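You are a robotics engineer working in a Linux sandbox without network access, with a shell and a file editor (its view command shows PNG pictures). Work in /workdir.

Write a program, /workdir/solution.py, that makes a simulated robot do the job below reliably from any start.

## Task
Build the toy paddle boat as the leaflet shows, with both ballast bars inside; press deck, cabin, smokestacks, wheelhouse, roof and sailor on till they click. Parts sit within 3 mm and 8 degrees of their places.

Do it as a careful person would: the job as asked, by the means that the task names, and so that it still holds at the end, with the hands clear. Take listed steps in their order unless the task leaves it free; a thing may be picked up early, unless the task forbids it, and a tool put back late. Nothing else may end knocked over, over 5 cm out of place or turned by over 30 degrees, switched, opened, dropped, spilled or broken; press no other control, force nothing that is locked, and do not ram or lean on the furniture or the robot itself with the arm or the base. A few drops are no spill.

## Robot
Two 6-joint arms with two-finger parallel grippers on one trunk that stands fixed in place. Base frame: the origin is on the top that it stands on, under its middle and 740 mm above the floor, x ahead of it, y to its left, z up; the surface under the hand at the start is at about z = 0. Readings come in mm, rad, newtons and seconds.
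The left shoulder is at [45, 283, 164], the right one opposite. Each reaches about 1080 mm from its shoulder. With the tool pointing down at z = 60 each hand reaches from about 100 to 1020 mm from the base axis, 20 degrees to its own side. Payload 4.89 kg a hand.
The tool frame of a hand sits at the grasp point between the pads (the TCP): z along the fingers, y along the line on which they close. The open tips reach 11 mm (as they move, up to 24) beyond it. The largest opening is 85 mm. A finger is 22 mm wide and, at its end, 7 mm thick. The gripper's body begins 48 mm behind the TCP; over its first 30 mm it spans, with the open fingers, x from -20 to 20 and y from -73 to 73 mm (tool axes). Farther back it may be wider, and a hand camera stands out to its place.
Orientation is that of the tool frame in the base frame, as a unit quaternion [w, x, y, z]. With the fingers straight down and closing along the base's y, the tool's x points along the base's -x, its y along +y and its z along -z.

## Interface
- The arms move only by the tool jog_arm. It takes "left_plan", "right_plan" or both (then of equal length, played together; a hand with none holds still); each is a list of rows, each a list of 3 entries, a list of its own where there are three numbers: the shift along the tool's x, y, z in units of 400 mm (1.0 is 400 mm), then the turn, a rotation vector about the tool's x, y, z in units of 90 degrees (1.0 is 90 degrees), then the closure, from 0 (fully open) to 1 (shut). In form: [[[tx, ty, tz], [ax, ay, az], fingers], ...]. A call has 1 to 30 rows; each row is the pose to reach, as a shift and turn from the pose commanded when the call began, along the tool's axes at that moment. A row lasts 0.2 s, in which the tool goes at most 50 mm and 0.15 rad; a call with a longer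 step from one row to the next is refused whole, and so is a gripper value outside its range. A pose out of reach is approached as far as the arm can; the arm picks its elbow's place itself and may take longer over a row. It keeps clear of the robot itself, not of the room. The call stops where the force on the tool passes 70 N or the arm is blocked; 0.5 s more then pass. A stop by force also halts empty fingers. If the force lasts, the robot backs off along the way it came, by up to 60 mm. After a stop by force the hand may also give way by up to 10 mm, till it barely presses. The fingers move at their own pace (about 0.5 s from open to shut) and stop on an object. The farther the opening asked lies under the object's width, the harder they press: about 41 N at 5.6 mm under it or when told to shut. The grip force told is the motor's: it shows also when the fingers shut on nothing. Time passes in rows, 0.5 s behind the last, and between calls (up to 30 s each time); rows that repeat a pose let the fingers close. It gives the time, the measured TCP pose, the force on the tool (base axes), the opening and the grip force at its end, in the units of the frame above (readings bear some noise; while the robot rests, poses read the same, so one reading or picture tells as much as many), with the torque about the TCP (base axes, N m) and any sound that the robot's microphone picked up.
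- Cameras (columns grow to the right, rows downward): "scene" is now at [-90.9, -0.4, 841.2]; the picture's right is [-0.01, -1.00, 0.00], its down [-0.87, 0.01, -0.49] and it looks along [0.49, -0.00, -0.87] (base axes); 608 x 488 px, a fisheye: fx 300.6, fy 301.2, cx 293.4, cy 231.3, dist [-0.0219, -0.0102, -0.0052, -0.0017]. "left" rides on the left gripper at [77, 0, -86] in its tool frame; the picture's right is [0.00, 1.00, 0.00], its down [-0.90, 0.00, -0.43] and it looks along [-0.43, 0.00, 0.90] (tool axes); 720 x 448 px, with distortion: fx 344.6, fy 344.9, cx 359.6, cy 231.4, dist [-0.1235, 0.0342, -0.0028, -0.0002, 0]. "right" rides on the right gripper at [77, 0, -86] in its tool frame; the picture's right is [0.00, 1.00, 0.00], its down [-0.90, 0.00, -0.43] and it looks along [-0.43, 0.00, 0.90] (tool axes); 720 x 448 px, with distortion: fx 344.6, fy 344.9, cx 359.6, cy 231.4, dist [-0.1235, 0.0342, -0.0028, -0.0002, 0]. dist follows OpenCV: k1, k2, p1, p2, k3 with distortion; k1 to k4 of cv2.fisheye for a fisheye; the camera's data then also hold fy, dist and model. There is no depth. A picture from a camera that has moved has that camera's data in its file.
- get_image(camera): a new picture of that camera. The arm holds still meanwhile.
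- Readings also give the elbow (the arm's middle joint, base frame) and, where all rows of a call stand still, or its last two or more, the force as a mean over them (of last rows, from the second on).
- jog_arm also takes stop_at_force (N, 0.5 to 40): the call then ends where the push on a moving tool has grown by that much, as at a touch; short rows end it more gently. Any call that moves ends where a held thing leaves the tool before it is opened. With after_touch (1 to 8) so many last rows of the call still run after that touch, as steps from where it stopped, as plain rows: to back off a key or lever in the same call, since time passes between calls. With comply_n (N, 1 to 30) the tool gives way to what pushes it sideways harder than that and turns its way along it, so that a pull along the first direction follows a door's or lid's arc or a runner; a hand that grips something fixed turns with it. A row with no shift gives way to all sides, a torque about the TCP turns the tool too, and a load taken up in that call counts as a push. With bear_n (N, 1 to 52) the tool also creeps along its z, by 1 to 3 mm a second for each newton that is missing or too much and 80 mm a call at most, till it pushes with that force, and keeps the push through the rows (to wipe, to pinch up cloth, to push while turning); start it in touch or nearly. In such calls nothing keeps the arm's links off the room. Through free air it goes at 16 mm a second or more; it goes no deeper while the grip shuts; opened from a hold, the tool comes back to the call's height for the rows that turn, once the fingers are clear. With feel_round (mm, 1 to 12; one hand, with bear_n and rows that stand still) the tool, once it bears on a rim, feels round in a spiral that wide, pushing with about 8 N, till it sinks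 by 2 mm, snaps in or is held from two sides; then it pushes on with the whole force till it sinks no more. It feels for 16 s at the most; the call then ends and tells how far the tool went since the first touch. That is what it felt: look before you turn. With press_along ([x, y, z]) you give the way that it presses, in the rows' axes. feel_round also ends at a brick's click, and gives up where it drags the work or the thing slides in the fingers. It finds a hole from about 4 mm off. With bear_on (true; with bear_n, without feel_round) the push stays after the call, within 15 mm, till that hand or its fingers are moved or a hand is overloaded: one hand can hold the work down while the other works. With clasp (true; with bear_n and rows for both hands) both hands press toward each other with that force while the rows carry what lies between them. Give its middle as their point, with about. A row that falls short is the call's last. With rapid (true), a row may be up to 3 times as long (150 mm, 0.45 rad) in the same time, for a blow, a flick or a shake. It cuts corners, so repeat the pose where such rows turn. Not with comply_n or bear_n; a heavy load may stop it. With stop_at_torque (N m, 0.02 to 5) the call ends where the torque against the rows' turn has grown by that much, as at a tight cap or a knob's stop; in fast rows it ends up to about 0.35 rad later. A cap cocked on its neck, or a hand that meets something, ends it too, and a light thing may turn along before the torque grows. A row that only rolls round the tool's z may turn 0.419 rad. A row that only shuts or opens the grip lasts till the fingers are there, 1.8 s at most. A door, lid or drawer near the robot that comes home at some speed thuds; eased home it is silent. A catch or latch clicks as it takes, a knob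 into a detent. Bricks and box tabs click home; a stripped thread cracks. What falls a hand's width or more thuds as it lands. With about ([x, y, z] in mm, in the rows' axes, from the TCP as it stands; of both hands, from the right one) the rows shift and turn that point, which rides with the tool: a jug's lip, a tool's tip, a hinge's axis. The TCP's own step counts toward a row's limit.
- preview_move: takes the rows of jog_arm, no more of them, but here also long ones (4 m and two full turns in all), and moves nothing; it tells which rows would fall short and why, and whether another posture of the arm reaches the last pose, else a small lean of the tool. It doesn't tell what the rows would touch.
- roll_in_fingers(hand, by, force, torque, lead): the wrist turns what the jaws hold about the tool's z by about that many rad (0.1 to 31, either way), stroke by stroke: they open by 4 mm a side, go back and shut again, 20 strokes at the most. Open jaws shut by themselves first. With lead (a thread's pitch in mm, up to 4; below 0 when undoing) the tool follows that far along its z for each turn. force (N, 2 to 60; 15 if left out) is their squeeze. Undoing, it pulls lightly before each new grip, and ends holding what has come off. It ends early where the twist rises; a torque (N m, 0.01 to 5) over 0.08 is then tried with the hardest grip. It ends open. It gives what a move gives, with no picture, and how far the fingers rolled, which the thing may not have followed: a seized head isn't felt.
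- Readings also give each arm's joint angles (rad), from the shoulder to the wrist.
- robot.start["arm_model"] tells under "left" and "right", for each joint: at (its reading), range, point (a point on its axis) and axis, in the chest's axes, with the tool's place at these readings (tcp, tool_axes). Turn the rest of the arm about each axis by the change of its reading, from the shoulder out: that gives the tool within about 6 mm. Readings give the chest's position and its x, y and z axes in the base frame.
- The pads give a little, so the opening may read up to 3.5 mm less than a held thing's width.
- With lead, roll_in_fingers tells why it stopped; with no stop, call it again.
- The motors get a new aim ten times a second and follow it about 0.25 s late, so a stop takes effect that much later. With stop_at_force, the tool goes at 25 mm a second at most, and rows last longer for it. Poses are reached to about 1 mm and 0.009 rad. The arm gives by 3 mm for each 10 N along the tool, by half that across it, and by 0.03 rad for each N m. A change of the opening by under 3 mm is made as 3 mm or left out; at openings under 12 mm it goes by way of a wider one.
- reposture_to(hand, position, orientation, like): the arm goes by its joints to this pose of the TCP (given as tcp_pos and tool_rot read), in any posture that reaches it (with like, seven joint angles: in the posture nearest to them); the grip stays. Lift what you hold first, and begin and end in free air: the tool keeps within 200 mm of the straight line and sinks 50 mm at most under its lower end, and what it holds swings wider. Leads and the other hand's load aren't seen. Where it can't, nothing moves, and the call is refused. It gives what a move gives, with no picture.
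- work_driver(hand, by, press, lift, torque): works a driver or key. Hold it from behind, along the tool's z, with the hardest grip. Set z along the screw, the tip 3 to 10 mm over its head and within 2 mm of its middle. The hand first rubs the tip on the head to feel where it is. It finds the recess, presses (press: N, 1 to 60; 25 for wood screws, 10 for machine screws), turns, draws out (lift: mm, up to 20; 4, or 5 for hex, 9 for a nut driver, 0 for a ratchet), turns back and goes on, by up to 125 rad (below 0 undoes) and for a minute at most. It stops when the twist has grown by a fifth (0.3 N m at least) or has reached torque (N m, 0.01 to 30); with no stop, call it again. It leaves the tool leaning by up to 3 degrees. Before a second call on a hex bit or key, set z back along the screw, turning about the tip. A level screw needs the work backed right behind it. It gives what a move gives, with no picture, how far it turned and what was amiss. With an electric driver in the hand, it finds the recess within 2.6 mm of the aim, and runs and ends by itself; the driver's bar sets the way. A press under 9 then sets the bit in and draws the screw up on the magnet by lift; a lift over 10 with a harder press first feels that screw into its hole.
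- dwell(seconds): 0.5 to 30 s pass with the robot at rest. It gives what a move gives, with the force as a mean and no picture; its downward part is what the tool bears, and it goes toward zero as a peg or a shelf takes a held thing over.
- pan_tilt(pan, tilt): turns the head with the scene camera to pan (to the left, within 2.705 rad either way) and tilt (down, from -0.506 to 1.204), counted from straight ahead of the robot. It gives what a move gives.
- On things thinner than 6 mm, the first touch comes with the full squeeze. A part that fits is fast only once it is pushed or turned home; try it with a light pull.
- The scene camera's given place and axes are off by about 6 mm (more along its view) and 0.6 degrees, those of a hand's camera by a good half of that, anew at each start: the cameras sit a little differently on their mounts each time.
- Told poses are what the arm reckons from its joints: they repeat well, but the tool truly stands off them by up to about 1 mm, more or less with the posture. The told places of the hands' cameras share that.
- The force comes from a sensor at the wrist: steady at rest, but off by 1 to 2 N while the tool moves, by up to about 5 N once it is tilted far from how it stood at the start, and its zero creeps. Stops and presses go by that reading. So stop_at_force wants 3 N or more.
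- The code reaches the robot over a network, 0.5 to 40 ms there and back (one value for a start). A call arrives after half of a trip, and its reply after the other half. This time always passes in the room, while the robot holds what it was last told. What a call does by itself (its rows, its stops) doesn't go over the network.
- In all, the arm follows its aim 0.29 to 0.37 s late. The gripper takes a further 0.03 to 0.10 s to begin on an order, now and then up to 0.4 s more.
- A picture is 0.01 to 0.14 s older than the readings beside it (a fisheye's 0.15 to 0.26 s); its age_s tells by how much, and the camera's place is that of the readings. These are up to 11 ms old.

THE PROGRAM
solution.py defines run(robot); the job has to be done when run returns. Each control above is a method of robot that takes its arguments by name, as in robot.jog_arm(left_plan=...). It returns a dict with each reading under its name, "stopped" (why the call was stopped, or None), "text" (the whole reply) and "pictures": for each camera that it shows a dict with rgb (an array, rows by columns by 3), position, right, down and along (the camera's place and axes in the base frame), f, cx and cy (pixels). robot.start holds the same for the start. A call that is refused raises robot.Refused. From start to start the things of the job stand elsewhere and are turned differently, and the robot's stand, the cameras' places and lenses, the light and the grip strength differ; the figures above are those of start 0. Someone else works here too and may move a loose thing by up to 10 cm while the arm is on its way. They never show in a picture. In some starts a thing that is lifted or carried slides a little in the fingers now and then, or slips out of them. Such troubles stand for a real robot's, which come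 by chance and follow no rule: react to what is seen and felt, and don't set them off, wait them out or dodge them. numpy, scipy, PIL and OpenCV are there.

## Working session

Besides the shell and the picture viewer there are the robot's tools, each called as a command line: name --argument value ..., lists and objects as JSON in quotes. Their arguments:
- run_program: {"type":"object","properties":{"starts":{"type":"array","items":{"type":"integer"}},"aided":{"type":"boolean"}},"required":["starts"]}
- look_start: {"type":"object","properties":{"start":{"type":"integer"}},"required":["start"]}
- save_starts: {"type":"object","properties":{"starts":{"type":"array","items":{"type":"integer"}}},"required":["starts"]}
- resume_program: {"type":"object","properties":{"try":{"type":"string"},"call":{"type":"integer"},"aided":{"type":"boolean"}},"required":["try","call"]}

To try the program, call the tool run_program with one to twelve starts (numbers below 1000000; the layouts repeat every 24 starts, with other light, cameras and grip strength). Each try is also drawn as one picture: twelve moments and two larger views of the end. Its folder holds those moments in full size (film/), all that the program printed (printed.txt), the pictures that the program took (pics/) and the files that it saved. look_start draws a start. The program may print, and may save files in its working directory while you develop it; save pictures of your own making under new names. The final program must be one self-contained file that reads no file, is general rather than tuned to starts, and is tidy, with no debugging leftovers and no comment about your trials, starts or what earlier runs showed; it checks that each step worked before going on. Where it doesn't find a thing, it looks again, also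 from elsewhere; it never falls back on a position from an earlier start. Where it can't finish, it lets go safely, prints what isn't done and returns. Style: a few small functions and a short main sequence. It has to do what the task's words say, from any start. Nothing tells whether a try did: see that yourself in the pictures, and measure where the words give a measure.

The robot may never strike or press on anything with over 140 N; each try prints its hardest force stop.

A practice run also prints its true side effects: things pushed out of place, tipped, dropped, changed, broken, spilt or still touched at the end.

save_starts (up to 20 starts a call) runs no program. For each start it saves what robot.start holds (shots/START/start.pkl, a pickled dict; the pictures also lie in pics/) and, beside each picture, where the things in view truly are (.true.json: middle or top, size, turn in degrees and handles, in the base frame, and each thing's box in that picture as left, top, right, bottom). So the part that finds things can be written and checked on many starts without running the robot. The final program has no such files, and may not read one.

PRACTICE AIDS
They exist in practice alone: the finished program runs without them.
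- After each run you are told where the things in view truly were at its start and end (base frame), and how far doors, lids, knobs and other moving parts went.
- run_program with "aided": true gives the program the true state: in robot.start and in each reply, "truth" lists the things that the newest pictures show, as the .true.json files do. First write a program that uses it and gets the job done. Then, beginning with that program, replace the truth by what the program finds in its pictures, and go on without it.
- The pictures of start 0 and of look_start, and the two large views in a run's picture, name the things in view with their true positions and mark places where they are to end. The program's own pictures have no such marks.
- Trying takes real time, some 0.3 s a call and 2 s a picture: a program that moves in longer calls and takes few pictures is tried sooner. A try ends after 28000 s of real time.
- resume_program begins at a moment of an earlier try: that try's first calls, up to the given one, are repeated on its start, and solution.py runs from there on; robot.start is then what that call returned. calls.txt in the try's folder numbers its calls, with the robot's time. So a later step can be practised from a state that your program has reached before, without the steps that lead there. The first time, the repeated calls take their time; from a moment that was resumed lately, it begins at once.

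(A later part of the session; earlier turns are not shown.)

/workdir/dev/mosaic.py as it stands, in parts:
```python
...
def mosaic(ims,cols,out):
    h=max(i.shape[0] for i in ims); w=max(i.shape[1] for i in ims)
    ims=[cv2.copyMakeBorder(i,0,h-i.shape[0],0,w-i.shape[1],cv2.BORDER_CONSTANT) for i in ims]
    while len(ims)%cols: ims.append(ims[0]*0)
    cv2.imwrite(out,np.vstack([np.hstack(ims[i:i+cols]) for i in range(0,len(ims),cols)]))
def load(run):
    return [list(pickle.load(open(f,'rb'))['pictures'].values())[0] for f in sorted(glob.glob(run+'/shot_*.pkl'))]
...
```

```bash
cd /workdir/dev; cat geo.py; cat arm.py
```

```text
import itertools

import cv2
import numpy as np
from scipy.spatial import cKDTree
from scipy.spatial.transform import Rotation

# ---------------------------------------------------------------- geometry
# Lengths are in mm; poses are 4 x 4 matrices.

X, Y, Z = np.eye(3)


def pose(position=(0, 0, 0), rotation=np.eye(3)):
    matrix = np.eye(4)
    matrix[:3, :3], matrix[:3, 3] = rotation, position
    return matrix


def shift(x=0.0, y=0.0, z=0.0):
    return pose((x, y, z))


def turn(axis, degrees):
    return pose(rotation=cv2.Rodrigues(np.radians(degrees) * np.asarray(axis, float))[0])


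def twist(step):
    """The pose for a shift (mm) and a rotation vector (rad)."""
    return pose(step[:3], cv2.Rodrigues(np.array(step[3:], float))[0])


def untwist(matrix):
    return np.r_[matrix[:3, 3], Rotation.from_matrix(matrix[:3, :3]).as_rotvec()]


def inv(matrix):
    return pose(-matrix[:3, :3].T @ matrix[:3, 3], matrix[:3, :3].T)


def apply(matrix, points):
    return np.asarray(points, float) @ matrix[:3, :3].T + matrix[:3, 3]


def norm(vectors):
    return np.linalg.norm(vectors, axis=-1)


def unit(vectors):
    return vectors / (norm(vectors)[..., None] + 1e-12)


def angle(a, b):
    return np.degrees(np.arccos(np.clip(unit(a) @ unit(b), -1, 1)))


def heading(matrix):
    return np.degrees(np.arctan2(matrix[1, 0], matrix[0, 0]))


def circle(radius, x=0.0, y=0.0, corners=24):
    a = np.arange(corners) * 2 * np.pi / corners
    return np.c_[x + radius * np.cos(a), y + radius * np.sin(a)]


def rectangle(half_x, half_y, x=0.0, y=0.0, radius=0.0):
    arc = np.radians([0, 22.5, 45, 67.5, 90] if radius else [0])
    return np.vstack([np.c_[x + sx * (half_x - radius) + radius * np.cos(arc + k * np.pi / 2),
                            y + sy * (half_y - radius) + radius * np.sin(arc + k * np.pi / 2)]
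                      for k, (sx, sy) in enumerate([(1, 1), (-1, 1), (-1, -1), (1, -1)])])


def loft(colour, *levels, at=np.eye(4)):
    """A solid skinned over (outline, height[, colour from here on]) levels."""
    rings, colours = [], []
    for outline, height, *paint in levels:
        colour = paint[0] if paint else colour
        rings.append(apply(at, np.c_[outline, np.full(len(outline), height)]))
        colours.append(colour)
    return np.array(rings), colours


def prism(colour, outline, bottom, top, at=np.eye(4)):
    return loft(colour, (outline, bottom), (outline, top), at=at)


def lathe(colour, *profile, x=0.0, y=0.0, at=np.eye(4)):
    return loft(colour, *[(circle(r, x, y), *rest) for r, *rest in profile], at=at)


class Shape:
    """Triangles, edges and surface points of a set of lofts."""

    def __init__(self, *lofts):
        triangles, paints, edges, sides, colours = [], [], [], [], []
        for rings, paint in lofts:
            ahead = np.roll(rings, -1, 1)
            up = unit(np.cross(rings[0], ahead[0]).sum(0))
            walls = unit(np.cross(ahead[1:] - rings[:-1], rings[1:] - ahead[:-1]))
            faces = np.concatenate([walls[:1] * 0 - up, walls, walls[:1] * 0 + up])
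            tint = [COLOURS.index(c) for c in paint[:1] + paint]
            count = rings.shape[1]
            for k in range(len(rings)):
                edges.append(np.stack([rings[k], ahead[k]], 1))
                sides.append(np.stack([faces[k], faces[k + 1]], 1))
                colours += [tint[k:k + 2]] * count
            for k in range(len(walls)):
                edges.append(np.stack([rings[k], rings[k + 1]], 1))
                sides.append(np.stack([walls[k], np.roll(walls[k], 1, 0)], 1))
                colours += [[tint[k + 1]] * 2] * count
                triangles += [np.stack([rings[k], ahead[k], ahead[k + 1]], 1),
                              np.stack([rings[k], ahead[k + 1], rings[k + 1]], 1)]
                paints += [tint[k + 1]] * 2 * count
            for cap, colour in ((rings[0][::-1], tint[0]), (rings[-1], tint[-1])):
                triangles.append(np.stack([cap[2:] * 0 + cap[0], cap[1:-1], cap[2:]], 1))
                paints += [colour] * (count - 2)
        self.triangles, self.paints = np.vstack(triangles), np.array(paints)
        self.edges, self.sides, self.colours = np.vstack(edges), np.vstack(sides), np.array(colours)
        self.corners = np.vstack([rings.reshape(-1, 3) for rings, _ in lofts])
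        self.centre = (self.corners.min(0) + self.corners.max(0)) / 2
        self.radius = norm(self.corners - self.centre).max()
        self.painted = self.colours[:, 0] != self.colours[:, 1]
        self.creased = (self.sides[:, 0] * self.sides[:, 1]).sum(1) < 0.8
        self.edge_of, self.along = self.sample_edges(spacing=1.2 + self.radius / 60)

    def sample_edges(self, spacing):
        lengths = norm(self.edges[:, 1] - self.edges[:, 0])
        counts = np.maximum(1, np.round(lengths / spacing)).astype(int)
        along = np.concatenate([(np.arange(n) + 0.5) / n for n in counts])
        return np.repeat(np.arange(len(counts)), counts), along[:, None]

    def edge_points(self, index):
        ends, along = self.edges[self.edge_of[index]], self.along[index]
        return ends[:, 0] * (1 - along) + ends[:, 1] * along

    def surface(self, spacing):
        """Points about `spacing` apart on the surface, with their normals and colours."""
        a, b, c = self.triangles.transpose(1, 0, 2)
        normals = np.cross(b - a, c - a)
        share = np.cumsum(norm(normals)) / 2 / spacing ** 2
        steps = np.arange(int(share[-1])) + 0.5
        which = np.searchsorted(share, steps)
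        u, v = np.sqrt(steps * 0.7548777 % 1)[:, None], (steps * 0.5698403 % 1)[:, None]
        points = a[which] * (1 - u) + b[which] * u * (1 - v) + c[which] * u * v
        return points, unit(normals[which]), self.paints[which]


COLOURS = ["red", "yellow", "orange", "green", "blue", "white", "black", "steel", "wood"]
from geo import *

# ---------------------------------------------------------------- the arms

UPPER_ARM, FOREARM, WRIST, HAND, SIDESTEP = 425.0, 392.0, 100.0, 242.0, 134.0
FULL_OPENING = 85.0
DOWN = pose(rotation=np.diag([-1.0, 1.0, -1.0]))


def tip_depth(opening):
    """How far the finger tips reach beyond the TCP."""
    return np.sqrt(57.0 ** 2 - (opening / 2 - 5) ** 2) - 32.4


def gripper_boxes(opening, closed_to=None):
    """Boxes (low corner, high corner) round the hand, swept between two openings."""
    inner = opening if closed_to is None else closed_to
    near, far, tip, back = inner / 2, opening / 2, tip_depth(inner), tip_depth(opening)
    finger = np.array([[(-11, near, back - 38), (11, far + 7, tip)],
                       [(-8, near, back - 42), (8, far + 13, tip - 6)],
                       [(-15, near, back - 62), (15, far + 34, tip - 41)],
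                       [(-20, near / 2 + 6, -70), (20, far + 14, tip - 56)],
                       [(-15, 40, -98), (15, 66 + opening / 9, tip - 58 - (85 - opening) / 4)]])
    mirrored = finger.copy()
    mirrored[:, :, 1] = -finger[:, ::-1, 1]
    body = [[(-20, -42, -100), (20, 42, -47)], [(-39, -39, -200), (39, 39, -97)],
            [(-57, -23, -124), (-29, 23, -79)], [(38, -23, -128), (103, 23, -79)]]
    return np.concatenate([finger, mirrored, body])


def box_distance(points, boxes):
    gaps = np.maximum(boxes[:, 0] - points[:, None], points[:, None] - boxes[:, 1])
    return (norm(np.maximum(gaps, 0)) + np.minimum(gaps.max(2), 0)).min(1)


def beads(start, end, count):
    return [start + (end - start) * f for f in np.linspace(0, 1, count)]


class Kinematics:
    """One six-joint arm in its elbow-up posture. All methods take rows of joint angles or poses."""

    RADII = np.repeat([63.0, 61, 54, 57, 41, 42, 42, 40, 30, 26, 22], [3, 4, 11, 4, 11, 5, 4, 5, 2, 4, 2])
    ROOT, MIDDLE, TOOL = slice(0, 18), slice(18, 33), slice(38, None)

    def __init__(self, side, base, limits):
        self.side, self.base, self.limits = side, np.array(base, float), np.array(limits)

    def frames(self, q):
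        q = np.atleast_2d(q).T[:, :, None]
        forward = np.cos(q[0]) * X - self.side * np.sin(q[0]) * Y
        inward = -self.side * np.cross(Z, forward)
        elbow = self.base + UPPER_ARM * (np.sin(q[1]) * forward + np.cos(q[1]) * Z)
        wrist = elbow + FOREARM * (np.sin(q[1] + q[2]) * forward + np.cos(q[1] + q[2]) * Z)
        link = np.cos(q[1] + q[2] - q[3]) * forward - np.sin(q[1] + q[2] - q[3]) * Z
        z = np.cos(q[4]) * inward + self.side * np.sin(q[4]) * np.cross(link, inward)
        x = -np.cos(q[5]) * link + self.side * np.sin(q[5]) * np.cross(z, link)
        tool = np.tile(np.eye(4), (len(z), 1, 1))
        tool[:, :3] = np.stack([x, np.cross(z, x), z, wrist + SIDESTEP * inward + WRIST * link + HAND * z], 2)
        return inward, elbow, wrist, link, tool

    def tool(self, q):
        return self.frames(q)[-1]

    def joints(self, tools):
        """Joint angles for tool poses; NaN where a pose is out of reach."""
        tools = np.reshape(tools, (-1, 4, 4))
        x, z = tools[:, :3, 0], tools[:, :3, 2]
        centre = tools[:, :3, 3] - HAND * z - self.base
        with np.errstate(invalid="ignore"):
            bearing = np.arctan2(centre[:, 1], centre[:, 0]) + self.side * np.arcsin(SIDESTEP / norm(centre[:, :2]))
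            forward = np.cos(bearing)[:, None] * X + np.sin(bearing)[:, None] * Y
            across = np.cross(Z, forward)
            link = unit(np.cross(z, across))
            out, up = ((centre - WRIST * link) * forward).sum(1), (centre - WRIST * link)[:, 2]
            elbow = np.arccos((out ** 2 + up ** 2 - UPPER_ARM ** 2 - FOREARM ** 2) / (2 * UPPER_ARM * FOREARM))
            lean = np.arctan2(out, up) - np.arctan2(FOREARM * np.sin(elbow), UPPER_ARM + FOREARM * np.cos(elbow))
            pitch = lean + elbow + np.arctan2(link[:, 2], (link * forward).sum(1))
            swing = np.arccos(np.clip(-self.side * (z * across).sum(1), -1, 1))
            roll = np.arctan2(self.side * (x * np.cross(z, link)).sum(1), -(x * link).sum(1))
            q = np.c_[-self.side * bearing, lean, elbow, pitch, swing, roll]
            q[~(self.room(q) > 0)] = np.nan
        return q

    def room(self, q):
        """Distance (rad) to the nearest joint limit or straightened joint."""
        spare = np.minimum(q - self.limits[:, 0], self.limits[:, 1] - q).min(-1) - 0.03
        return np.minimum(spare, np.minimum(q[..., 2] - 0.2, 1.2 - abs(q[..., 4] - np.pi / 2)))

    def spheres(self, q):
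        """Centres of the spheres (see RADII) that cover the arm down to the knuckles."""
        inward, elbow, wrist, link, tool = self.frames(q)
        base, (x, y, z, tcp) = self.base + 0 * elbow, tool[:, :3].transpose(2, 0, 1)
        centre = tcp - HAND * z
        chain = (beads(base - 100 * Z, base + 20 * Z, 3) + beads(base + 38 * inward, base + 158 * inward, 4)
                 + beads(base + 138 * inward, elbow + 138 * inward, 11) + beads(elbow + 20 * inward, elbow + 150 * inward, 4)
                 + beads(elbow + 7 * inward, wrist + 7 * inward, 11) + beads(wrist - 13 * inward, wrist + 127 * inward, 5)
                 + beads(centre - 120 * link, centre, 4) + beads(centre - 22 * z, tcp - 100 * z, 5)
                 + [tcp - 100 * z + 82 * x, tcp - 100 * z - 40 * x]
                 + [tcp - d * z + s * y for d in (75, 45) for s in (-50, 50)] + beads(tcp - 60 * z, tcp - 25 * z, 2))
        return np.stack(chain, 1)

    def self_gap(self, spheres):
        def gap(a, b):
            apart = norm(spheres[:, a, None] - spheres[:, None, b])
            return (apart - self.RADII[a, None] - self.RADII[b]).min((1, 2))
        return np.minimum(gap(self.ROOT, slice(33, None)), gap(self.MIDDLE, self.TOOL))


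def leaflet_gap(leaflet, points):
    """Distance to the leaning sheet, the props behind it and its base plate."""
    x, y, z = np.moveaxis(apply(inv(leaflet), points), -1, 0)
    ahead, up = -0.863 * (y + 96) + 0.505 * z, 0.505 * (y + 96) + 0.863 * z
    sheet = [abs(x) - 210, abs(ahead) - 2, up - 306]
    props = [abs(x) - 150, ahead, 0.97 * (y - 97) + 0.24 * z]
    plate = [abs(x) - 210, abs(y) - 97, z - 3]
    return np.min([norm(np.maximum(np.stack(faces, -1), 0)) for faces in (sheet, props, plate)], 0)


POLE = np.array(beads(np.array([0.0, 0, 30]), np.array([0.0, 0, 100]), 3) + beads(np.array([0.0, 0, 130]), np.array([-110.0, 0, 850]), 19))
POLE_RADII = np.repeat([70.0, 40.0, 80.0], [3, 18, 1])
```

```bash
cd /workdir/dev; cat parts_param.py fit0.py reach.py base.py exp.py mosaic.py; cat ../solution.py
```

```text
from geo import *
P0=dict(
 ox0=-91,oc=6,oy=40,ox1=12,ox2=42,oy2=35.5,ox3=66,oy3=24.5,ox4=84,oy4=10,ox5=91,oy5=3,
 hz=32,hw=2.5,hf=2.5,hbs=0.0,p1=-51,p2=10,plx=21.2,ply=8.2,pz=6,pw=2.4,
 fy0=22.5,fy1=28,fe=-136,fz0=12.5,fz1=31.5,nx=-122.5,nw=3.5,nz=21,nc=3,ncz=4,
 dz0=6,dz=9,plc=-28,pl=28,pw2=15,plz=21,sx=-77,sr=4.3,sz=15,rx=30,rr=5,rz=23,mx=60,mr=8.5,mi=4.7,mz=25,
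 cl=37,cw=23,cz=30,cr=3,csx=-24,csy=12,csr=4.2,csz=36,cqx=16,cq=8,cqz=36,
 w=17,wz=25,wr=3,wq=7,wqz=31, r=20,rr2=5,roz=10,
 kr=8,kb=31,kl=40,ki=4.8,
 ar=8.5,az1=19,az2=23,anr=4.5,ahr=6.5,ahz0=25,ahz1=32,acr=8,acz=37,
 gr=14.5,gi=6,gz=9,gc=2.5,gic=1.5,
 tr=4,tb=7.5,tz0=50,tz1=62,tt=4.5,
 er=19,e0=17.5,e1=20.5,ea=3,el=31)
def shapes(p):
    globals().update(p)
    half=np.array([(ox5,oy5),(ox4,oy4),(ox3,oy3),(ox2,oy2),(ox1,oy),(ox0+oc,oy),(ox0,oy-oc)])
    out=np.vstack([half,half[::-1]*[1,-1]])
    def inset(o,d):
        e=unit(np.roll(o,-1,0)-o); n=np.c_[-e[:,1],e[:,0]]; m=np.roll(n,1,0)
        return o+d*(n+m)/(1+(n*m).sum(1))[:,None]
    side=turn(X,90)
    forks=[]
    for a,b in ((fy0,fy1),(-fy1,-fy0)):
        for o in ([(fe,fz0),(nx-nw,fz0),(nx-nw,fz1-ncz),(nx-nw-nc,fz1),(fe,fz1)],[(nx-nw,fz0),(nx+nw,fz0),(nx+nw,nz),(nx-nw,nz)],[(nx+nw,fz0),(ox0,fz0),(ox0,fz1),(nx+nw+nc,fz1),(nx+nw,fz1-ncz)]):
            forks.append(prism('red',o,a,b,at=side))
    S={}
    S['hull']=Shape(loft('red',(inset(out,hbs),0),(out,hz),(inset(out,hw),hz),(inset(out,hw),hf)),*forks,
       *[loft('red',(rectangle(plx+pw,ply+pw,x),hf),(rectangle(plx+pw,ply+pw,x),pz),(rectangle(plx,ply,x),pz),(rectangle(plx,ply,x),hf)) for x in (p1,p2)])
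    S['deck']=Shape(prism('yellow',out,dz0,dz),prism('yellow',inset(out,3.3),0,dz0),prism('yellow',rectangle(pl,pw2,plc),dz,plz),
       lathe('yellow',(sr,dz),(sr,sz-1),(sr-1,sz),x=sx),lathe('yellow',(rr,dz),(rr,rz-1),(rr-1,rz),x=rx),lathe('yellow',(mr,dz),(mr,mz),(mi+1.5,mz),(mi,mz-1.5),(mi,dz),x=mx))
    S['cabin']=Shape(prism('white',rectangle(cl,cw,radius=cr),0,cz),prism('white',rectangle(cq,cq,cqx),cz,cqz),*[lathe('white',(csr,cz),(csr,csz-1),(csr-1,csz),x=csx,y=y) for y in (csy,-csy)])
    S['wheelhouse']=Shape(prism('blue',rectangle(w,w,radius=wr),0,wz),prism('blue',rectangle(wq,wq),wz,wqz))
    S['roof']=Shape(prism('green',rectangle(r,r,radius=rr2),0,roz))
    S['stack']=Shape(lathe('red',(ki,7),(ki,0),(kr,0),(kr,kb,'black'),(kr,kl)))
    S['sailor']=Shape(lathe('blue',(ar,0),(ar,az1),(anr,az2,'wood'),(ahr,ahz0),(ahr,ahz1,'white'),(acr,ahz1+0.01),(acr,acz-1),(acr-1.5,acz)))
    S['ring']=Shape(lathe('orange',(gi+gic,0),(gr-gc,0),(gr,gc),(gr,gz-gc),(gr-gc,gz),(gi+gic,gz),(gi,gz-gic),(gi,gic),(gi+gic,0.01)))
    S['mast']=Shape(lathe('white',(tr,0),(tr,tz0,'green'),(tb,tz0+.01),(tb,tz1),(tt,66)))
    S['wheel']=Shape(lathe('yellow',(ea,-el),(ea,-e1),(er,-e1),(er,-e0),(ea,-e0),(ea,e0),(er,e0),(er,e1),(ea,e1),(ea,el)))
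    S['bar']=Shape(prism('steel',rectangle(20,7),0,14))
    return S
import sys; sys.path.insert(0,'/workdir/dev')
from parts_param import *
import parts_param, pickle
from mosaic import load, mosaic
np.set_printoptions(precision=2, suppress=True, linewidth=160)
class View:
    def __init__(s,p):
        u,_,v=np.linalg.svd(np.array([p['right'],p['down'],p['along']]).T)
        s.told=pose(p['position'],u@v); s.p=p; s.d=np.array(p['dist']); s.f=np.array([p['f'],p['fy']]); s.c=np.array([p['cx'],p['cy']])
        s.im=cv2.GaussianBlur(p['rgb'].astype(np.float32),(0,0),0.6)
        s.cam=s.told
        s.free=np.ones(s.im.shape[:2],np.uint8); s.free[268:,:262]=0; s.free[268:,455:]=0; s.free[405:]=0
        s.free[:4]=0; s.free[:,:4]=0; s.free[:,-4:]=0
    def proj(s,W,cam=None):
        q=apply(inv(s.cam if cam is None else cam),W); x,y=q[:,0]/q[:,2],q[:,1]/q[:,2]; r=x*x+y*y; k1,k2,p1,p2,k3=s.d
        g=1+r*(k1+r*(k2+r*k3))
        return np.c_[x*g+2*p1*x*y+p2*(r+2*x*x),y*g+p1*(r+2*y*y)+2*p2*x*y]*s.f+s.c
def hidden(eye,pts,tri,gap=0.8):
    t=tri-eye; n=np.cross(t[:,1]-t[:,0],t[:,2]-t[:,0]); d=(n*t[:,0]).sum(1); k=d<-1e-6; t,n,d=t[k],n[k],d[k]
    r=pts-eye; L=norm(r); r=r/L[:,None]
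    m=(r@np.cross(t[:,0],t[:,1]).T<0)&(r@np.cross(t[:,1],t[:,2]).T<0)&(r@np.cross(t[:,2],t[:,0]).T<0)
    return (m&((r@n.T)*(L-gap)[:,None]<d)).any(1)
def active(S,T,v,others):
    eye=apply(inv(T),v.cam[:3,3]); f=((eye-S.edges[:,0])[:,None]*S.sides).sum(2)>0
    sil=f[:,0]!=f[:,1]; act=sil|(f.all(1)&(S.creased|S.painted))
    idx=np.flatnonzero(act[S.edge_of]); W=apply(T,S.edge_points(idx))
    uv=v.proj(W); ok=(uv[:,0]>0)&(uv[:,0]<719)&(uv[:,1]>0)&(uv[:,1]<447)&(apply(inv(v.cam),W)[:,2]>60)
    idx,W,uv=idx[ok],W[ok],uv[ok]
    ok=v.free[uv[:,1].astype(int),uv[:,0].astype(int)]>0
    ok&=~hidden(v.cam[:3,3],W,others)
    idx,W,uv=idx[ok],W[ok],uv[ok]
    e=S.edges[S.edge_of[idx]]; t=unit(v.proj(W+unit(e[:,1]-e[:,0])@T[:3,:3].T*0.5)-uv)
    return idx,uv,np.c_[-t[:,1],t[:,0]],(sil|S.painted)[S.edge_of[idx]]
def search(v,uv,n,L):
    s=np.arange(-L-1,L+1.01,0.25); t=np.c_[-n[:,1],n[:,0]]
    pr=sum(cv2.remap(v.im,(uv[:,None]+s[None,:,None]*n[:,None]+k*t[:,None]).astype(np.float32),None,cv2.INTER_CUBIC) for k in (-1,0,1))/3
    g=pr[:,4:]-pr[:,:-4]; m=g.mean(2,keepdims=True); g=norm(g-0.5*m); s=s[2:-2]
    pk=np.zeros_like(g); pk[:,1:-1]=g[:,1:-1]*((g[:,1:-1]>=g[:,2:])&(g[:,1:-1]>g[:,:-2]))
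    k=np.argmax(pk*np.exp(-0.5*(s/L)**2),1); i=np.arange(len(k)); k=np.clip(k,1,len(s)-2)
    a,b,c=g[i,k-1],g[i,k],g[i,k+1]
    return s[k]+0.25*np.clip((a-c)/(2*(a-2*b+c)-1e-6),-.5,.5),np.clip((pk[i,k]-4)/20,0,1)
def solve(views,bodies,p,mounts,vj,iters,free_shape,jit):
    keys=list(p)
    for it,L in enumerate(iters):
        S=shapes(p); SP=[]
        if free_shape:
            for k in keys:
                q=dict(p); q[k]+=0.01; SP.append(shapes(q))
        nb=len(bodies); nv=len(views); N=12+6*nb+len(keys)+6*nv; H=np.zeros((N,N)); g=np.zeros(N); allr=[]
        tri=np.vstack([apply(T,S[n].triangles) for n,T,_ in bodies]); owner=np.concatenate([[i]*len(S[n].triangles) for i,(n,T,_) in enumerate(bodies)])
        for iv,(h,v) in enumerate(views):
            v.cam=twist(np.r_[vj[iv,:3],0,0,0])@v.told@twist(mounts[h])@twist(np.r_[0,0,0,vj[iv,3:]])
            for ib,(n,T,sg) in enumerate(bodies):
                if norm(apply(T,S[n].centre)-v.cam[:3,3])>300 or (apply(inv(v.cam)@T,S[n].centre)[2]<100): continue
                near=[j for j,(m,U,_) in enumerate(bodies) if norm(U[:3,3]-T[:3,3])<S[n].radius+S[m].radius+60]
                idx,uv,nn,sil=active(S[n],T,v,tri[np.isin(owner,near)])
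                if len(idx)<10: continue
                d,w=search(v,uv,nn,L); w=w*np.where(sil,1,0.5)/(1+(d/(0.3*L))**2)
                q=S[n].edge_points(idx); W=apply(T,q); cols=[];J=[]
                D=np.stack([((v.proj(W+e*0.01)-uv)*nn).sum(1)/0.01 for e in np.eye(3)],1)
                Dc=D@v.cam[:3,:3]; C=apply(inv(v.cam),W)
                J=[-Dc,-np.cross(C,Dc),D,np.cross(W-T[:3,3],D),-D,-np.cross(C,Dc)]
                cols=list(range(6*h,6*h+6))+list(range(12+6*ib,18+6*ib))+list(range(N-6*nv+6*iv,N-6*nv+6*iv+6))
                for j,sp in enumerate(SP):
                    e=(sp[n].edges-S[n].edges)[S[n].edge_of[idx]]/0.01; al=S[n].along[idx]
                    if abs(e).max()>1e-6: J.append((((e[:,0]*(1-al)+e[:,1]*al)@T[:3,:3].T)*D).sum(1)[:,None]); cols.append(12+6*nb+j)
                J=np.hstack(J); H[np.ix_(cols,cols)]+=J.T@(J*w[:,None]); g[cols]+=J.T@(w*d); allr.append(np.c_[d,w])
        sig=np.r_[[3]*3,[.02]*3,[3]*3,[.02]*3,np.concatenate([b[2] for b in bodies]),[0.7]*len(keys),np.tile([jit]*3+[jit/600]*3,nv)]
        H+=np.diag(1/sig**2); g[N-6*nv:]-=vj.ravel()/sig[N-6*nv:]**2
        x=np.linalg.solve(H,g)
        mounts+=x[:12].reshape(2,6); vj+=x[N-6*nv:].reshape(-1,6)
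        for ib,b in enumerate(bodies):
            s=x[12+6*ib:18+6*ib]; b[1]=pose(b[1][:3,3]+s[:3],twist(s)[:3,:3]@b[1][:3,:3])
        for j,k in enumerate(keys): p[k]+=x[12+6*nb+j]
        r=np.vstack(allr); print(L,len(r),np.median(abs(r[r[:,1]>.3,0])).round(3),(mounts*[1,1,1,1000,1000,1000]).ravel())
def overlay(v,bodies,S,k=2):
    im=cv2.resize(v.p['rgb'][:,:,::-1],None,fx=k,fy=k,interpolation=cv2.INTER_CUBIC)
    tri=np.vstack([apply(T,S[n].triangles) for n,T,_ in bodies])
    for n,T,_ in bodies:
        idx,uv,nn,sil=active(S[n],T,v,tri)
        for u,s in zip(uv,sil): cv2.circle(im,tuple(np.round(((u+.5)*k-.5)*16).astype(int)),12,(255,255,0) if s else (255,0,255),-1,cv2.LINE_AA,4)
    return im
if __name__=='__main__':
    P=load('/workdir/runs/006_start19')
    views=[(0,View(p)) for p in P[:16]]+[(1,View(p)) for p in P[20:]]
    flat=[3,3,1e-4,1e-5,1e-5,.1]; free=[3,3,3,.1,.1,.1]; lie=[3,3,1,.05,.05,.05]
    def at(x,y,z,a): return shift(x,y,z)@turn(Z,a)
    bodies=[['hull',at(560,-66,9,90),flat],['deck',at(515,-329,9,90),flat],['cabin',at(515,203,9,-56),flat],['wheelhouse',at(569,72,9,16),flat],
      ['roof',at(681,243,10,-20)@turn([-.94,-.34,0],12)@shift(z=-5),free],['ring',at(632,-104,9,0),flat],['mast',at(685,-65,9,0),flat],['wheel',at(660,-380,28,0)@turn(Y,90),lie],
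      ['bar',at(680,-189,9,117),flat],['bar',at(658,-251,9,-13),flat],['sailor',at(634,-59,17.5,163)@turn(Y,90)@shift(z=-18.5),lie],['stack',at(692,192,17,-92)@turn(Y,90)@shift(z=-20),lie]]
    mounts=np.array([[1.56,0.84,-4.61,-7.41e-3,-5.21e-3,-0.57e-3],[1.32,1.06,1.16,-9.1e-3,3.56e-3,-1.3e-3]]); vj=np.zeros((len(views),6)); p=dict(P0)
    solve(views,bodies,p,mounts,vj,[8,6,4],False,1e-3)
    solve(views,bodies,p,mounts,vj,[4,3,3,2,2,1.5,1.5,1.5],True,0.15)
    print({k:round(float(v),1) for k,v in p.items()}); print(vj[:,:3].std(0),vj[:,3:].std(0)*1000)
    for n,T,_ in bodies: print(n,T[:3,3],heading(T).round(1),T[:3,2])
    pickle.dump((bodies,p,mounts,vj),open('/workdir/dev/fit0.pkl','wb'))
    S=shapes(p)
    mosaic([overlay(views[i][1],bodies,S)[::-1,::-1][150:750,250:1150] for i in (17,19,21,10,13,31)],2,'/workdir/v/a.png')
import sys; sys.path.insert(0,'/workdir/dev')
from arm import *
import json,pickle
np.set_printoptions(precision=2, suppress=True, linewidth=160)
def truth(s):
    seen={}
    for c in ['scene','left','right']:
        for t in json.load(open(f'/workdir/shots/{s}/pics/000_{c}.true.json'))['things']: seen[(t['name'],tuple(t['centre']))]=t
    return list(seen.values())
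def kin(d,h):
    m=d['arm_model'][h]; return Kinematics(1 if h=='left' else -1,np.add(m['point'][0],d['chest position']),np.delete(m['range'],2,0))
if __name__=='__main__':
  for s in range(1,24):
    d=pickle.load(open(f'/workdir/shots/{s}/start.pkl','rb')); T=truth(s)
    lf=[t for t in T if 'leaflet' in t['name']][0]; L=shift(*lf['centre'][:2])@turn(Z,lf['yaw'])
    out=f'{s:2d} '
    K={h:kin(d,h) for h in ('left','right')}
    for h,k in K.items():
        q=np.delete(d[h+'_joint angles'],2); t=k.tool(q)[0]
        assert norm(t[:3,3]-d[h+'_tcp_pos'])<3 and abs(k.joints(t)[0]-q).max()<1e-6,(t,q,k.joints(t))
        out+=f'{(leaflet_gap(L,k.spheres(q))-k.RADII).min():4.0f}'
    for t in T:
        n=t['name'].split()[-1]
        if n in('board','leaflet'): continue
        r=''
        for h,k in K.items():
            best=None
            for tilt in (0,10,20,30,45):
                tools=np.array([shift(*t['centre'])@turn(Z,a)@turn(Y,tilt)@turn(Z,b)@DOWN@shift(z=-15) for a in range(0,360,30) for b in (0,90,180,270)])
                q=k.joints(tools); q=q[~np.isnan(q[:,0])]
                if not len(q): continue
                sp=k.spheres(q); g=np.minimum((leaflet_gap(L,sp)-k.RADII).min(1),k.self_gap(sp)+10)
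                g=np.minimum(g,(norm(sp[:,:,None]-POLE)-k.RADII[:,None]-POLE_RADII).min((1,2))+10)
                if g.max()>12: best=tilt; break
            if best is not None: r+=h[0].upper()+(str(best) if best else '')
        if r!='LR': out+=f' {n[:6]}:{r or "-----"}'
    print(out)
import numpy as np, cv2, pickle, os
from scipy.spatial.transform import Rotation as Rot
np.set_printoptions(precision=2, suppress=True, linewidth=160)
def qmat(q): return Rot.from_quat([q[1],q[2],q[3],q[0]]).as_matrix()
def rz(a): return Rot.from_euler('z',a,degrees=True).as_matrix()
def ry(a): return Rot.from_euler('y',a,degrees=True).as_matrix()
def rx(a): return Rot.from_euler('x',a,degrees=True).as_matrix()
DOWN=np.diag([-1.,1,-1])
class Bot:
    def __init__(s,robot):
        s.r=robot; s.last=robot.start; s.grip={'left':0.,'right':0.}; s.n=0
    def pose(s,h): return np.array(s.last[h+'_tcp_pos']), qmat(s.last[h+'_tool_rot'])
    def move(s,h,p,R=None,g=None,step=45,astep=0.14,hold=0,**kw):
        p0,R0=s.pose(h)
        if R is None: R=R0
        if g is not None: s.grip[h]=g
        d=R0.T@(np.array(p,float)-p0); rv=Rot.from_matrix(R0.T@R).as_rotvec()
        n=int(max(1,np.ceil(np.linalg.norm(d)/step),np.ceil(np.linalg.norm(rv)/astep)))
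        if n+hold>30:
            f=25/n
            s.move(h,p0+R0@d*f,R0@Rot.from_rotvec(rv*f).as_matrix(),step=step,astep=astep,**kw)
            return s.move(h,p,R,step=step,astep=astep,hold=hold,**kw)
        rows=[[list(d*min(k,n)/n/400),list(rv*min(k,n)/n/(np.pi/2)),s.grip[h]] for k in range(1,n+1+hold)]
        s.last=s.r.jog_arm(**{h+'_plan':rows},**kw)
        if s.last['stopped']: print('STOPPED',s.last['stopped'])
        return s.last
    def shot(s,c,name=None):
        r=s.r.get_image(camera=c)
        s.n+=1
        pickle.dump(r,open(f'shot_{s.n:03d}_{name or c}.pkl','wb'))
        return r
import sys,pickle
sys.path.insert(0,'/workdir/dev')
from base import Bot
from arm import *
import numpy as np
BOD=pickle.load(open('/workdir/dev/fit0.pkl','rb'))[0]
B={}
for n,T,_ in BOD: B.setdefault(n,[]).append(T)
HULL=B['hull'][0]
SKIP=('t:','left_','right_','chest','head','left joints','right joints')
class E(Bot):
    def T(s,h): return pose(*s.pose(h))
    def go(s,h,T,w=None,**kw):
        return s.move(h,T[:3,3],T[:3,:3],None if w is None else float(np.clip(1-w/85.2,0,1)),**kw)
    def rel(s,h,d,**kw):
        return s.go(h,shift(*d)@s.T(h),**kw)
    def log(s,h,tag):
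        r=s.last; print(tag,r['t'],r[h+'_tcp_pos'],'F',r[h+'_force'],'w',r[h+'_grip_width'],r[h+'_grasp_force'],[l for l in r['text'].split('\n') if not l.startswith(SKIP)])
    def tr(s,name):
        for t in s.last.get('truth',[]):
            if name in t['name']: print('   truth',t['name'],t['centre'],t['yaw'],t['tilt'],t['foot_top_z'])
    def shot(s,h):
        r=s.r.get_image(camera=h); s.last['truth']=r.get('truth',[]); r['read']=s.last; s.n+=1
        pickle.dump(r,open(f'shot_{s.n:03d}_{h}.pkl','wb'))
    def over(s,h,T,w=None,z=170):
        c=s.T(h); c[2,3]=max(z,c[2,3]); s.go(h,c); U=T.copy(); U[2,3]=z; s.go(h,U,w)
    def pick(s,h,T,w,squeeze=0):
        s.over(h,T,w+14); s.go(h,shift(z=25)@T); s.go(h,T,step=12); s.go(h,T,squeeze,hold=3); s.log(h,'picked')
        s.rel(h,(0,0,40),step=15); s.shot(h)
    def put(s,h,T,force=8,over=4):
        s.over(h,T); s.go(h,shift(z=25)@T); s.shot(h); s.go(h,shift(z=14)@T)
        s.go(h,shift(z=-over)@T,step=1.5,stop_at_force=force); s.log(h,'touch want %.1f'%T[2,3])
    def bear(s,h,n,**kw):
        s.last=s.r.jog_arm(**{h+'_plan':[[[0,0,0],[0,0,0],s.grip[h]]]*kw.pop('rows',4)},bear_n=n,**kw); s.log(h,'bear %d'%n)
    def let(s,h,w):
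        s.last=s.r.jog_arm(**{h+'_plan':[[[0,0,0],[0,0,0],1-w/85.2]]}); s.grip[h]=1-w/85.2; s.log(h,'open'); s.rel(h,(0,0,60)); s.shot(h)
def grasp(x,z,w,yaw=0): return shift(x,0,z)@turn(Z,yaw)@DOWN@shift(z=-tip_depth(w))
import sys,pickle,glob,cv2,numpy as np
def mosaic(ims,cols,out):
    h=max(i.shape[0] for i in ims); w=max(i.shape[1] for i in ims)
    ims=[cv2.copyMakeBorder(i,0,h-i.shape[0],0,w-i.shape[1],cv2.BORDER_CONSTANT) for i in ims]
    while len(ims)%cols: ims.append(ims[0]*0)
    cv2.imwrite(out,np.vstack([np.hstack(ims[i:i+cols]) for i in range(0,len(ims),cols)]))
def load(run):
    return [list(pickle.load(open(f,'rb'))['pictures'].values())[0] for f in sorted(glob.glob(run+'/shot_*.pkl'))]
def crop(p,w,h,s,k=None,c=(360,231)):
    im=p['rgb'][max(0,c[1]-h//2):c[1]+h//2,max(0,c[0]-w//2):c[0]+w//2,::-1]
    im=cv2.resize(im,None,fx=s,fy=s,interpolation=cv2.INTER_CUBIC)[::-1,::-1].copy()
    if k is not None: cv2.putText(im,str(k),(5,20),0,0.7,(255,0,255),2)
    return im
import sys
sys.path.insert(0,'/workdir/dev')
from exp import *
def steps(b,h,n=14,d=1.0,lim=32):
    for i in range(n):
        R=b.T(h)[:3,:3]
        b.last=b.r.jog_arm(**{h+'_plan':[[list(R.T@[0,0,-d/400]),[0,0,0],b.grip[h]]]}); b.log(h,' step')
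        if b.last[h+'_force'][2]>lim or 'snap' in b.last['text']: break
def run(robot):
    b=E(robot); h='right'
    b.go('left',shift(500,350,300)@DOWN)
    for T,x,y1,y2 in ((B['bar'][0],-50.7,-180,-180),(B['bar'][1],9.5,0,-180)):
        b.pick(h,T@grasp(0,5,14,y1),14)
        b.put(h,HULL@shift(x,0,4)@grasp(0,5,14,y2)); b.let(h,24)
    b.pick(h,shift(659.8,-379.7,28.1)@grasp(0,10,40,-89),40)
    b.put(h,HULL@shift(-122.4,0,24)@grasp(0,10,40,180),over=-1); b.let(h,52); b.tr('paddle')
    g=grasp(-14,10.5,30,180)
    b.pick(h,B['deck'][0]@g,30)
    b.put(h,HULL@shift(0,0,27)@g,force=4); steps(b,h,d=1.5)
    b.let(h,44); b.tr('deck')
    b.go(h,shift(500,-350,300)@DOWN); h='left'
    g=grasp(0,10,46,0)
    b.pick(h,B['cabin'][0]@g,46)
    b.put(h,HULL@shift(-26.7,0,36)@g,force=4); steps(b,h,d=1.5)
    b.let(h,60); b.tr('cabin')
    # stack: axis heading -93.5; place tilted from the far side
    S=shift(693.23,211.65,17)@turn(Z,-93.5)@turn(Y,90)
    g=shift(z=27)@turn(Y,-45)@DOWN@shift(z=-(tip_depth(16)-7))
    b.pick(h,S@g,16)
    P=HULL@shift(-26.7-22,-11.5,64)@turn(Z,-90)@g
    print(P)
    b.put(h,P,force=4); steps(b,h,d=1.5)
    b.let(h,30); b.tr('stack')
    g=grasp(0,8,34,0)
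    b.pick(h,B['wheelhouse'][0]@g,34)
    b.put(h,HULL@shift(-26.7+19,0,64)@turn(Z,0)@g,force=4); steps(b,h,d=1.5)
    b.let(h,48); b.tr('wheelhouse')
    g=grasp(0,2,40,0)
    b.pick(h,B['roof'][0]@g,40)
    b.put(h,HULL@shift(-26.7+19,0,89)@g,force=4); steps(b,h,d=1.5)
    b.let(h,54); b.tr('roof')
    b.go(h,shift(500,350,300)@DOWN); h='right'
    g=grasp(0,1.5,29,0)
    b.pick(h,B['ring'][0]@g,29)
    b.put(h,HULL@shift(29.3,0,36)@turn(Z,180)@g,force=4); b.let(h,40); b.tr('ring')
    g=grasp(0,52,15,0)
    b.pick(h,B['mast'][0]@g,15)
    b.put(h,HULL@shift(59.3,0,36)@turn(Z,180)@g,force=4); b.let(h,30); b.tr('mast')
```

View /workdir/start0/pics/000_scene.png

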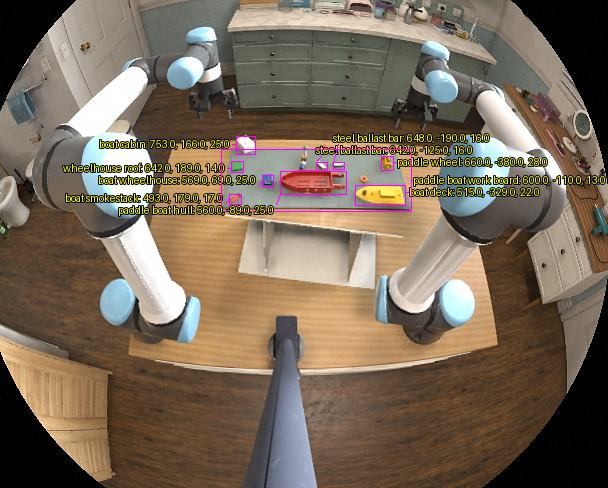

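```bash
cd /workdir; cat shots/0/pics/*scene*.true.json | python3 -c "
import json,sys
d=json.load(sys.stdin)
print(type(d)); 
for t in (d if isinstance(d,list) else d.get('things',d)): print(t)
"; ls shots/0/pics; ls runs
```

```text
<class 'dict'>
{'name': 'steel ballast bar', 'centre': [642.0, -125.0, 16.0], 'size': [40.0, 14.0, 14.0], 'yaw': -140.0, 'tilt': 0, 'foot_top_z': [9.0, 23.0], 'box': [316, 162, 327, 171]}
{'name': 'steel ballast bar', 'centre': [648.0, -190.0, 16.0], 'size': [40.0, 14.0, 14.0], 'yaw': 100.0, 'tilt': 0, 'foot_top_z': [9.0, 23.0], 'box': [333, 162, 344, 169]}
{'name': 'paddle wheel', 'centre': [660.0, -380.0, 28.0], 'size': [38.0, 38.0, 62.0], 'yaw': 90.0, 'tilt': 90, 'foot_top_z': [9.0, 47.0], 'box': [381, 156, 393, 170]}
{'name': 'toy life ring', 'centre': [584.0, -280.0, 14.0], 'size': [29.0, 29.0, 9.0], 'yaw': -169.0, 'tilt': 0, 'foot_top_z': [9.0, 18.0]}
{'name': 'boat mast', 'centre': [685.0, -65.0, 42.0], 'size': [15.0, 15.0, 66.0], 'yaw': 90.0, 'tilt': 0, 'foot_top_z': [9.0, 75.0]}
{'name': 'boat deck', 'centre': [515.0, -329.0, 22.0], 'size': [182.0, 80.0, 25.0], 'yaw': 90.0, 'tilt': 0, 'foot_top_z': [9.0, 34.0], 'box': [355, 185, 405, 205]}
{'name': 'boat cabin', 'centre': [753.0, 166.0, 25.0], 'size': [74.0, 46.0, 36.0], 'yaw': -147.0, 'tilt': 10, 'foot_top_z': [0.0, 50.0], 'box': [236, 136, 255, 154]}
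{'name': 'boat smokestack', 'centre': [732.0, -139.0, 17.0], 'size': [16.0, 16.0, 40.0], 'yaw': 54.0, 'tilt': 90, 'foot_top_z': [7.0, 26.0]}
{'name': 'boat smokestack', 'centre': [493.0, 179.0, 17.0], 'size': [16.0, 16.0, 40.0], 'yaw': 46.0, 'tilt': 90, 'foot_top_z': [7.0, 26.0], 'box': [229, 194, 241, 204]}
{'name': 'boat wheelhouse', 'centre': [569.0, 69.0, 25.0], 'size': [34.0, 34.0, 31.0], 'yaw': -178.0, 'tilt': 0, 'foot_top_z': [9.0, 40.0], 'box': [262, 175, 273, 187]}
{'name': 'wheelhouse roof', 'centre': [642.0, 189.0, 14.0], 'size': [40.0, 40.0, 10.0], 'yaw': -168.0, 'tilt': 0, 'foot_top_z': [9.0, 19.0], 'box': [231, 161, 243, 172]}
{'name': 'toy sailor', 'centre': [640.0, -56.0, 17.0], 'size': [17.0, 17.0, 37.0], 'yaw': -103.0, 'tilt': 90, 'foot_top_z': [7.0, 27.0]}
{'name': 'paddle boat work board', 'centre': [600.0, -110.0, 13.0], 'size': [670.0, 280.0, 25.0], 'yaw': 90.0, 'tilt': 0, 'foot_top_z': [0.0, 25.0], 'box': [221, 149, 411, 211]}
{'name': 'paddle boat hull', 'centre': [560.0, -89.0, 25.0], 'size': [227.0, 80.0, 32.0], 'yaw': 90.0, 'tilt': 0, 'foot_top_z': [9.0, 41.0], 'box': [280, 171, 346, 194]}
000_left.json
000_left.png
000_left.true.json
000_right.json
000_right.png
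000_right.true.json
000_scene.json
000_scene.png
000_scene.true.json
002_start1
004_start3
005_start3
006_start19
007_start3
008_start19
009_start19
```

```bash
cd /workdir/dev; python3 -c "
from mosaic import *
import numpy as np
ims=[]
for s in (0,2,5,12,22,9):
    ims.append(cv2.imread(f'/workdir/shots/{s}/pics/000_scene.png'))
mosaic(ims,3,'/workdir/v/a.png')
ims=[]
for s,c in ((0,'left'),(0,'right'),(2,'right'),(5,'right'),(12,'right'),(22,'left')):
    ims.append(cv2.imread(f'/workdir/shots/{s}/pics/000_{c}.png'))
mosaic(ims,2,'/workdir/v/b.png')
"; cat /workdir/shots/0/pics/000_scene.json; cat /workdir/shots/0/pics/000_left.json
```

```text
{"position": [-90.9, -0.4, 841.2], "right": [-0.006, -1.0, 0.0], "down": [-0.8714, 0.0052, -0.4905], "along": [0.4905, -0.0029, -0.8714], "f": 300.6, "cx": 293.4, "cy": 231.3, "fy": 301.2, "dist": [-0.0219, -0.0102, -0.0052, -0.0017], "model": "fisheye", "age_s": 0.214}{"position": [558.9, 224.1, 357.2], "right": [0.0005, 1.0, 0.0029], "down": [0.9029, -0.0017, 0.43], "along": [0.43, 0.0024, -0.9029], "f": 344.6, "cx": 359.6, "cy": 231.4, "fy": 344.9, "dist": [-0.1235, 0.0342, -0.0028, -0.0002, 0], "model": "radial", "age_s": 0.09}
```

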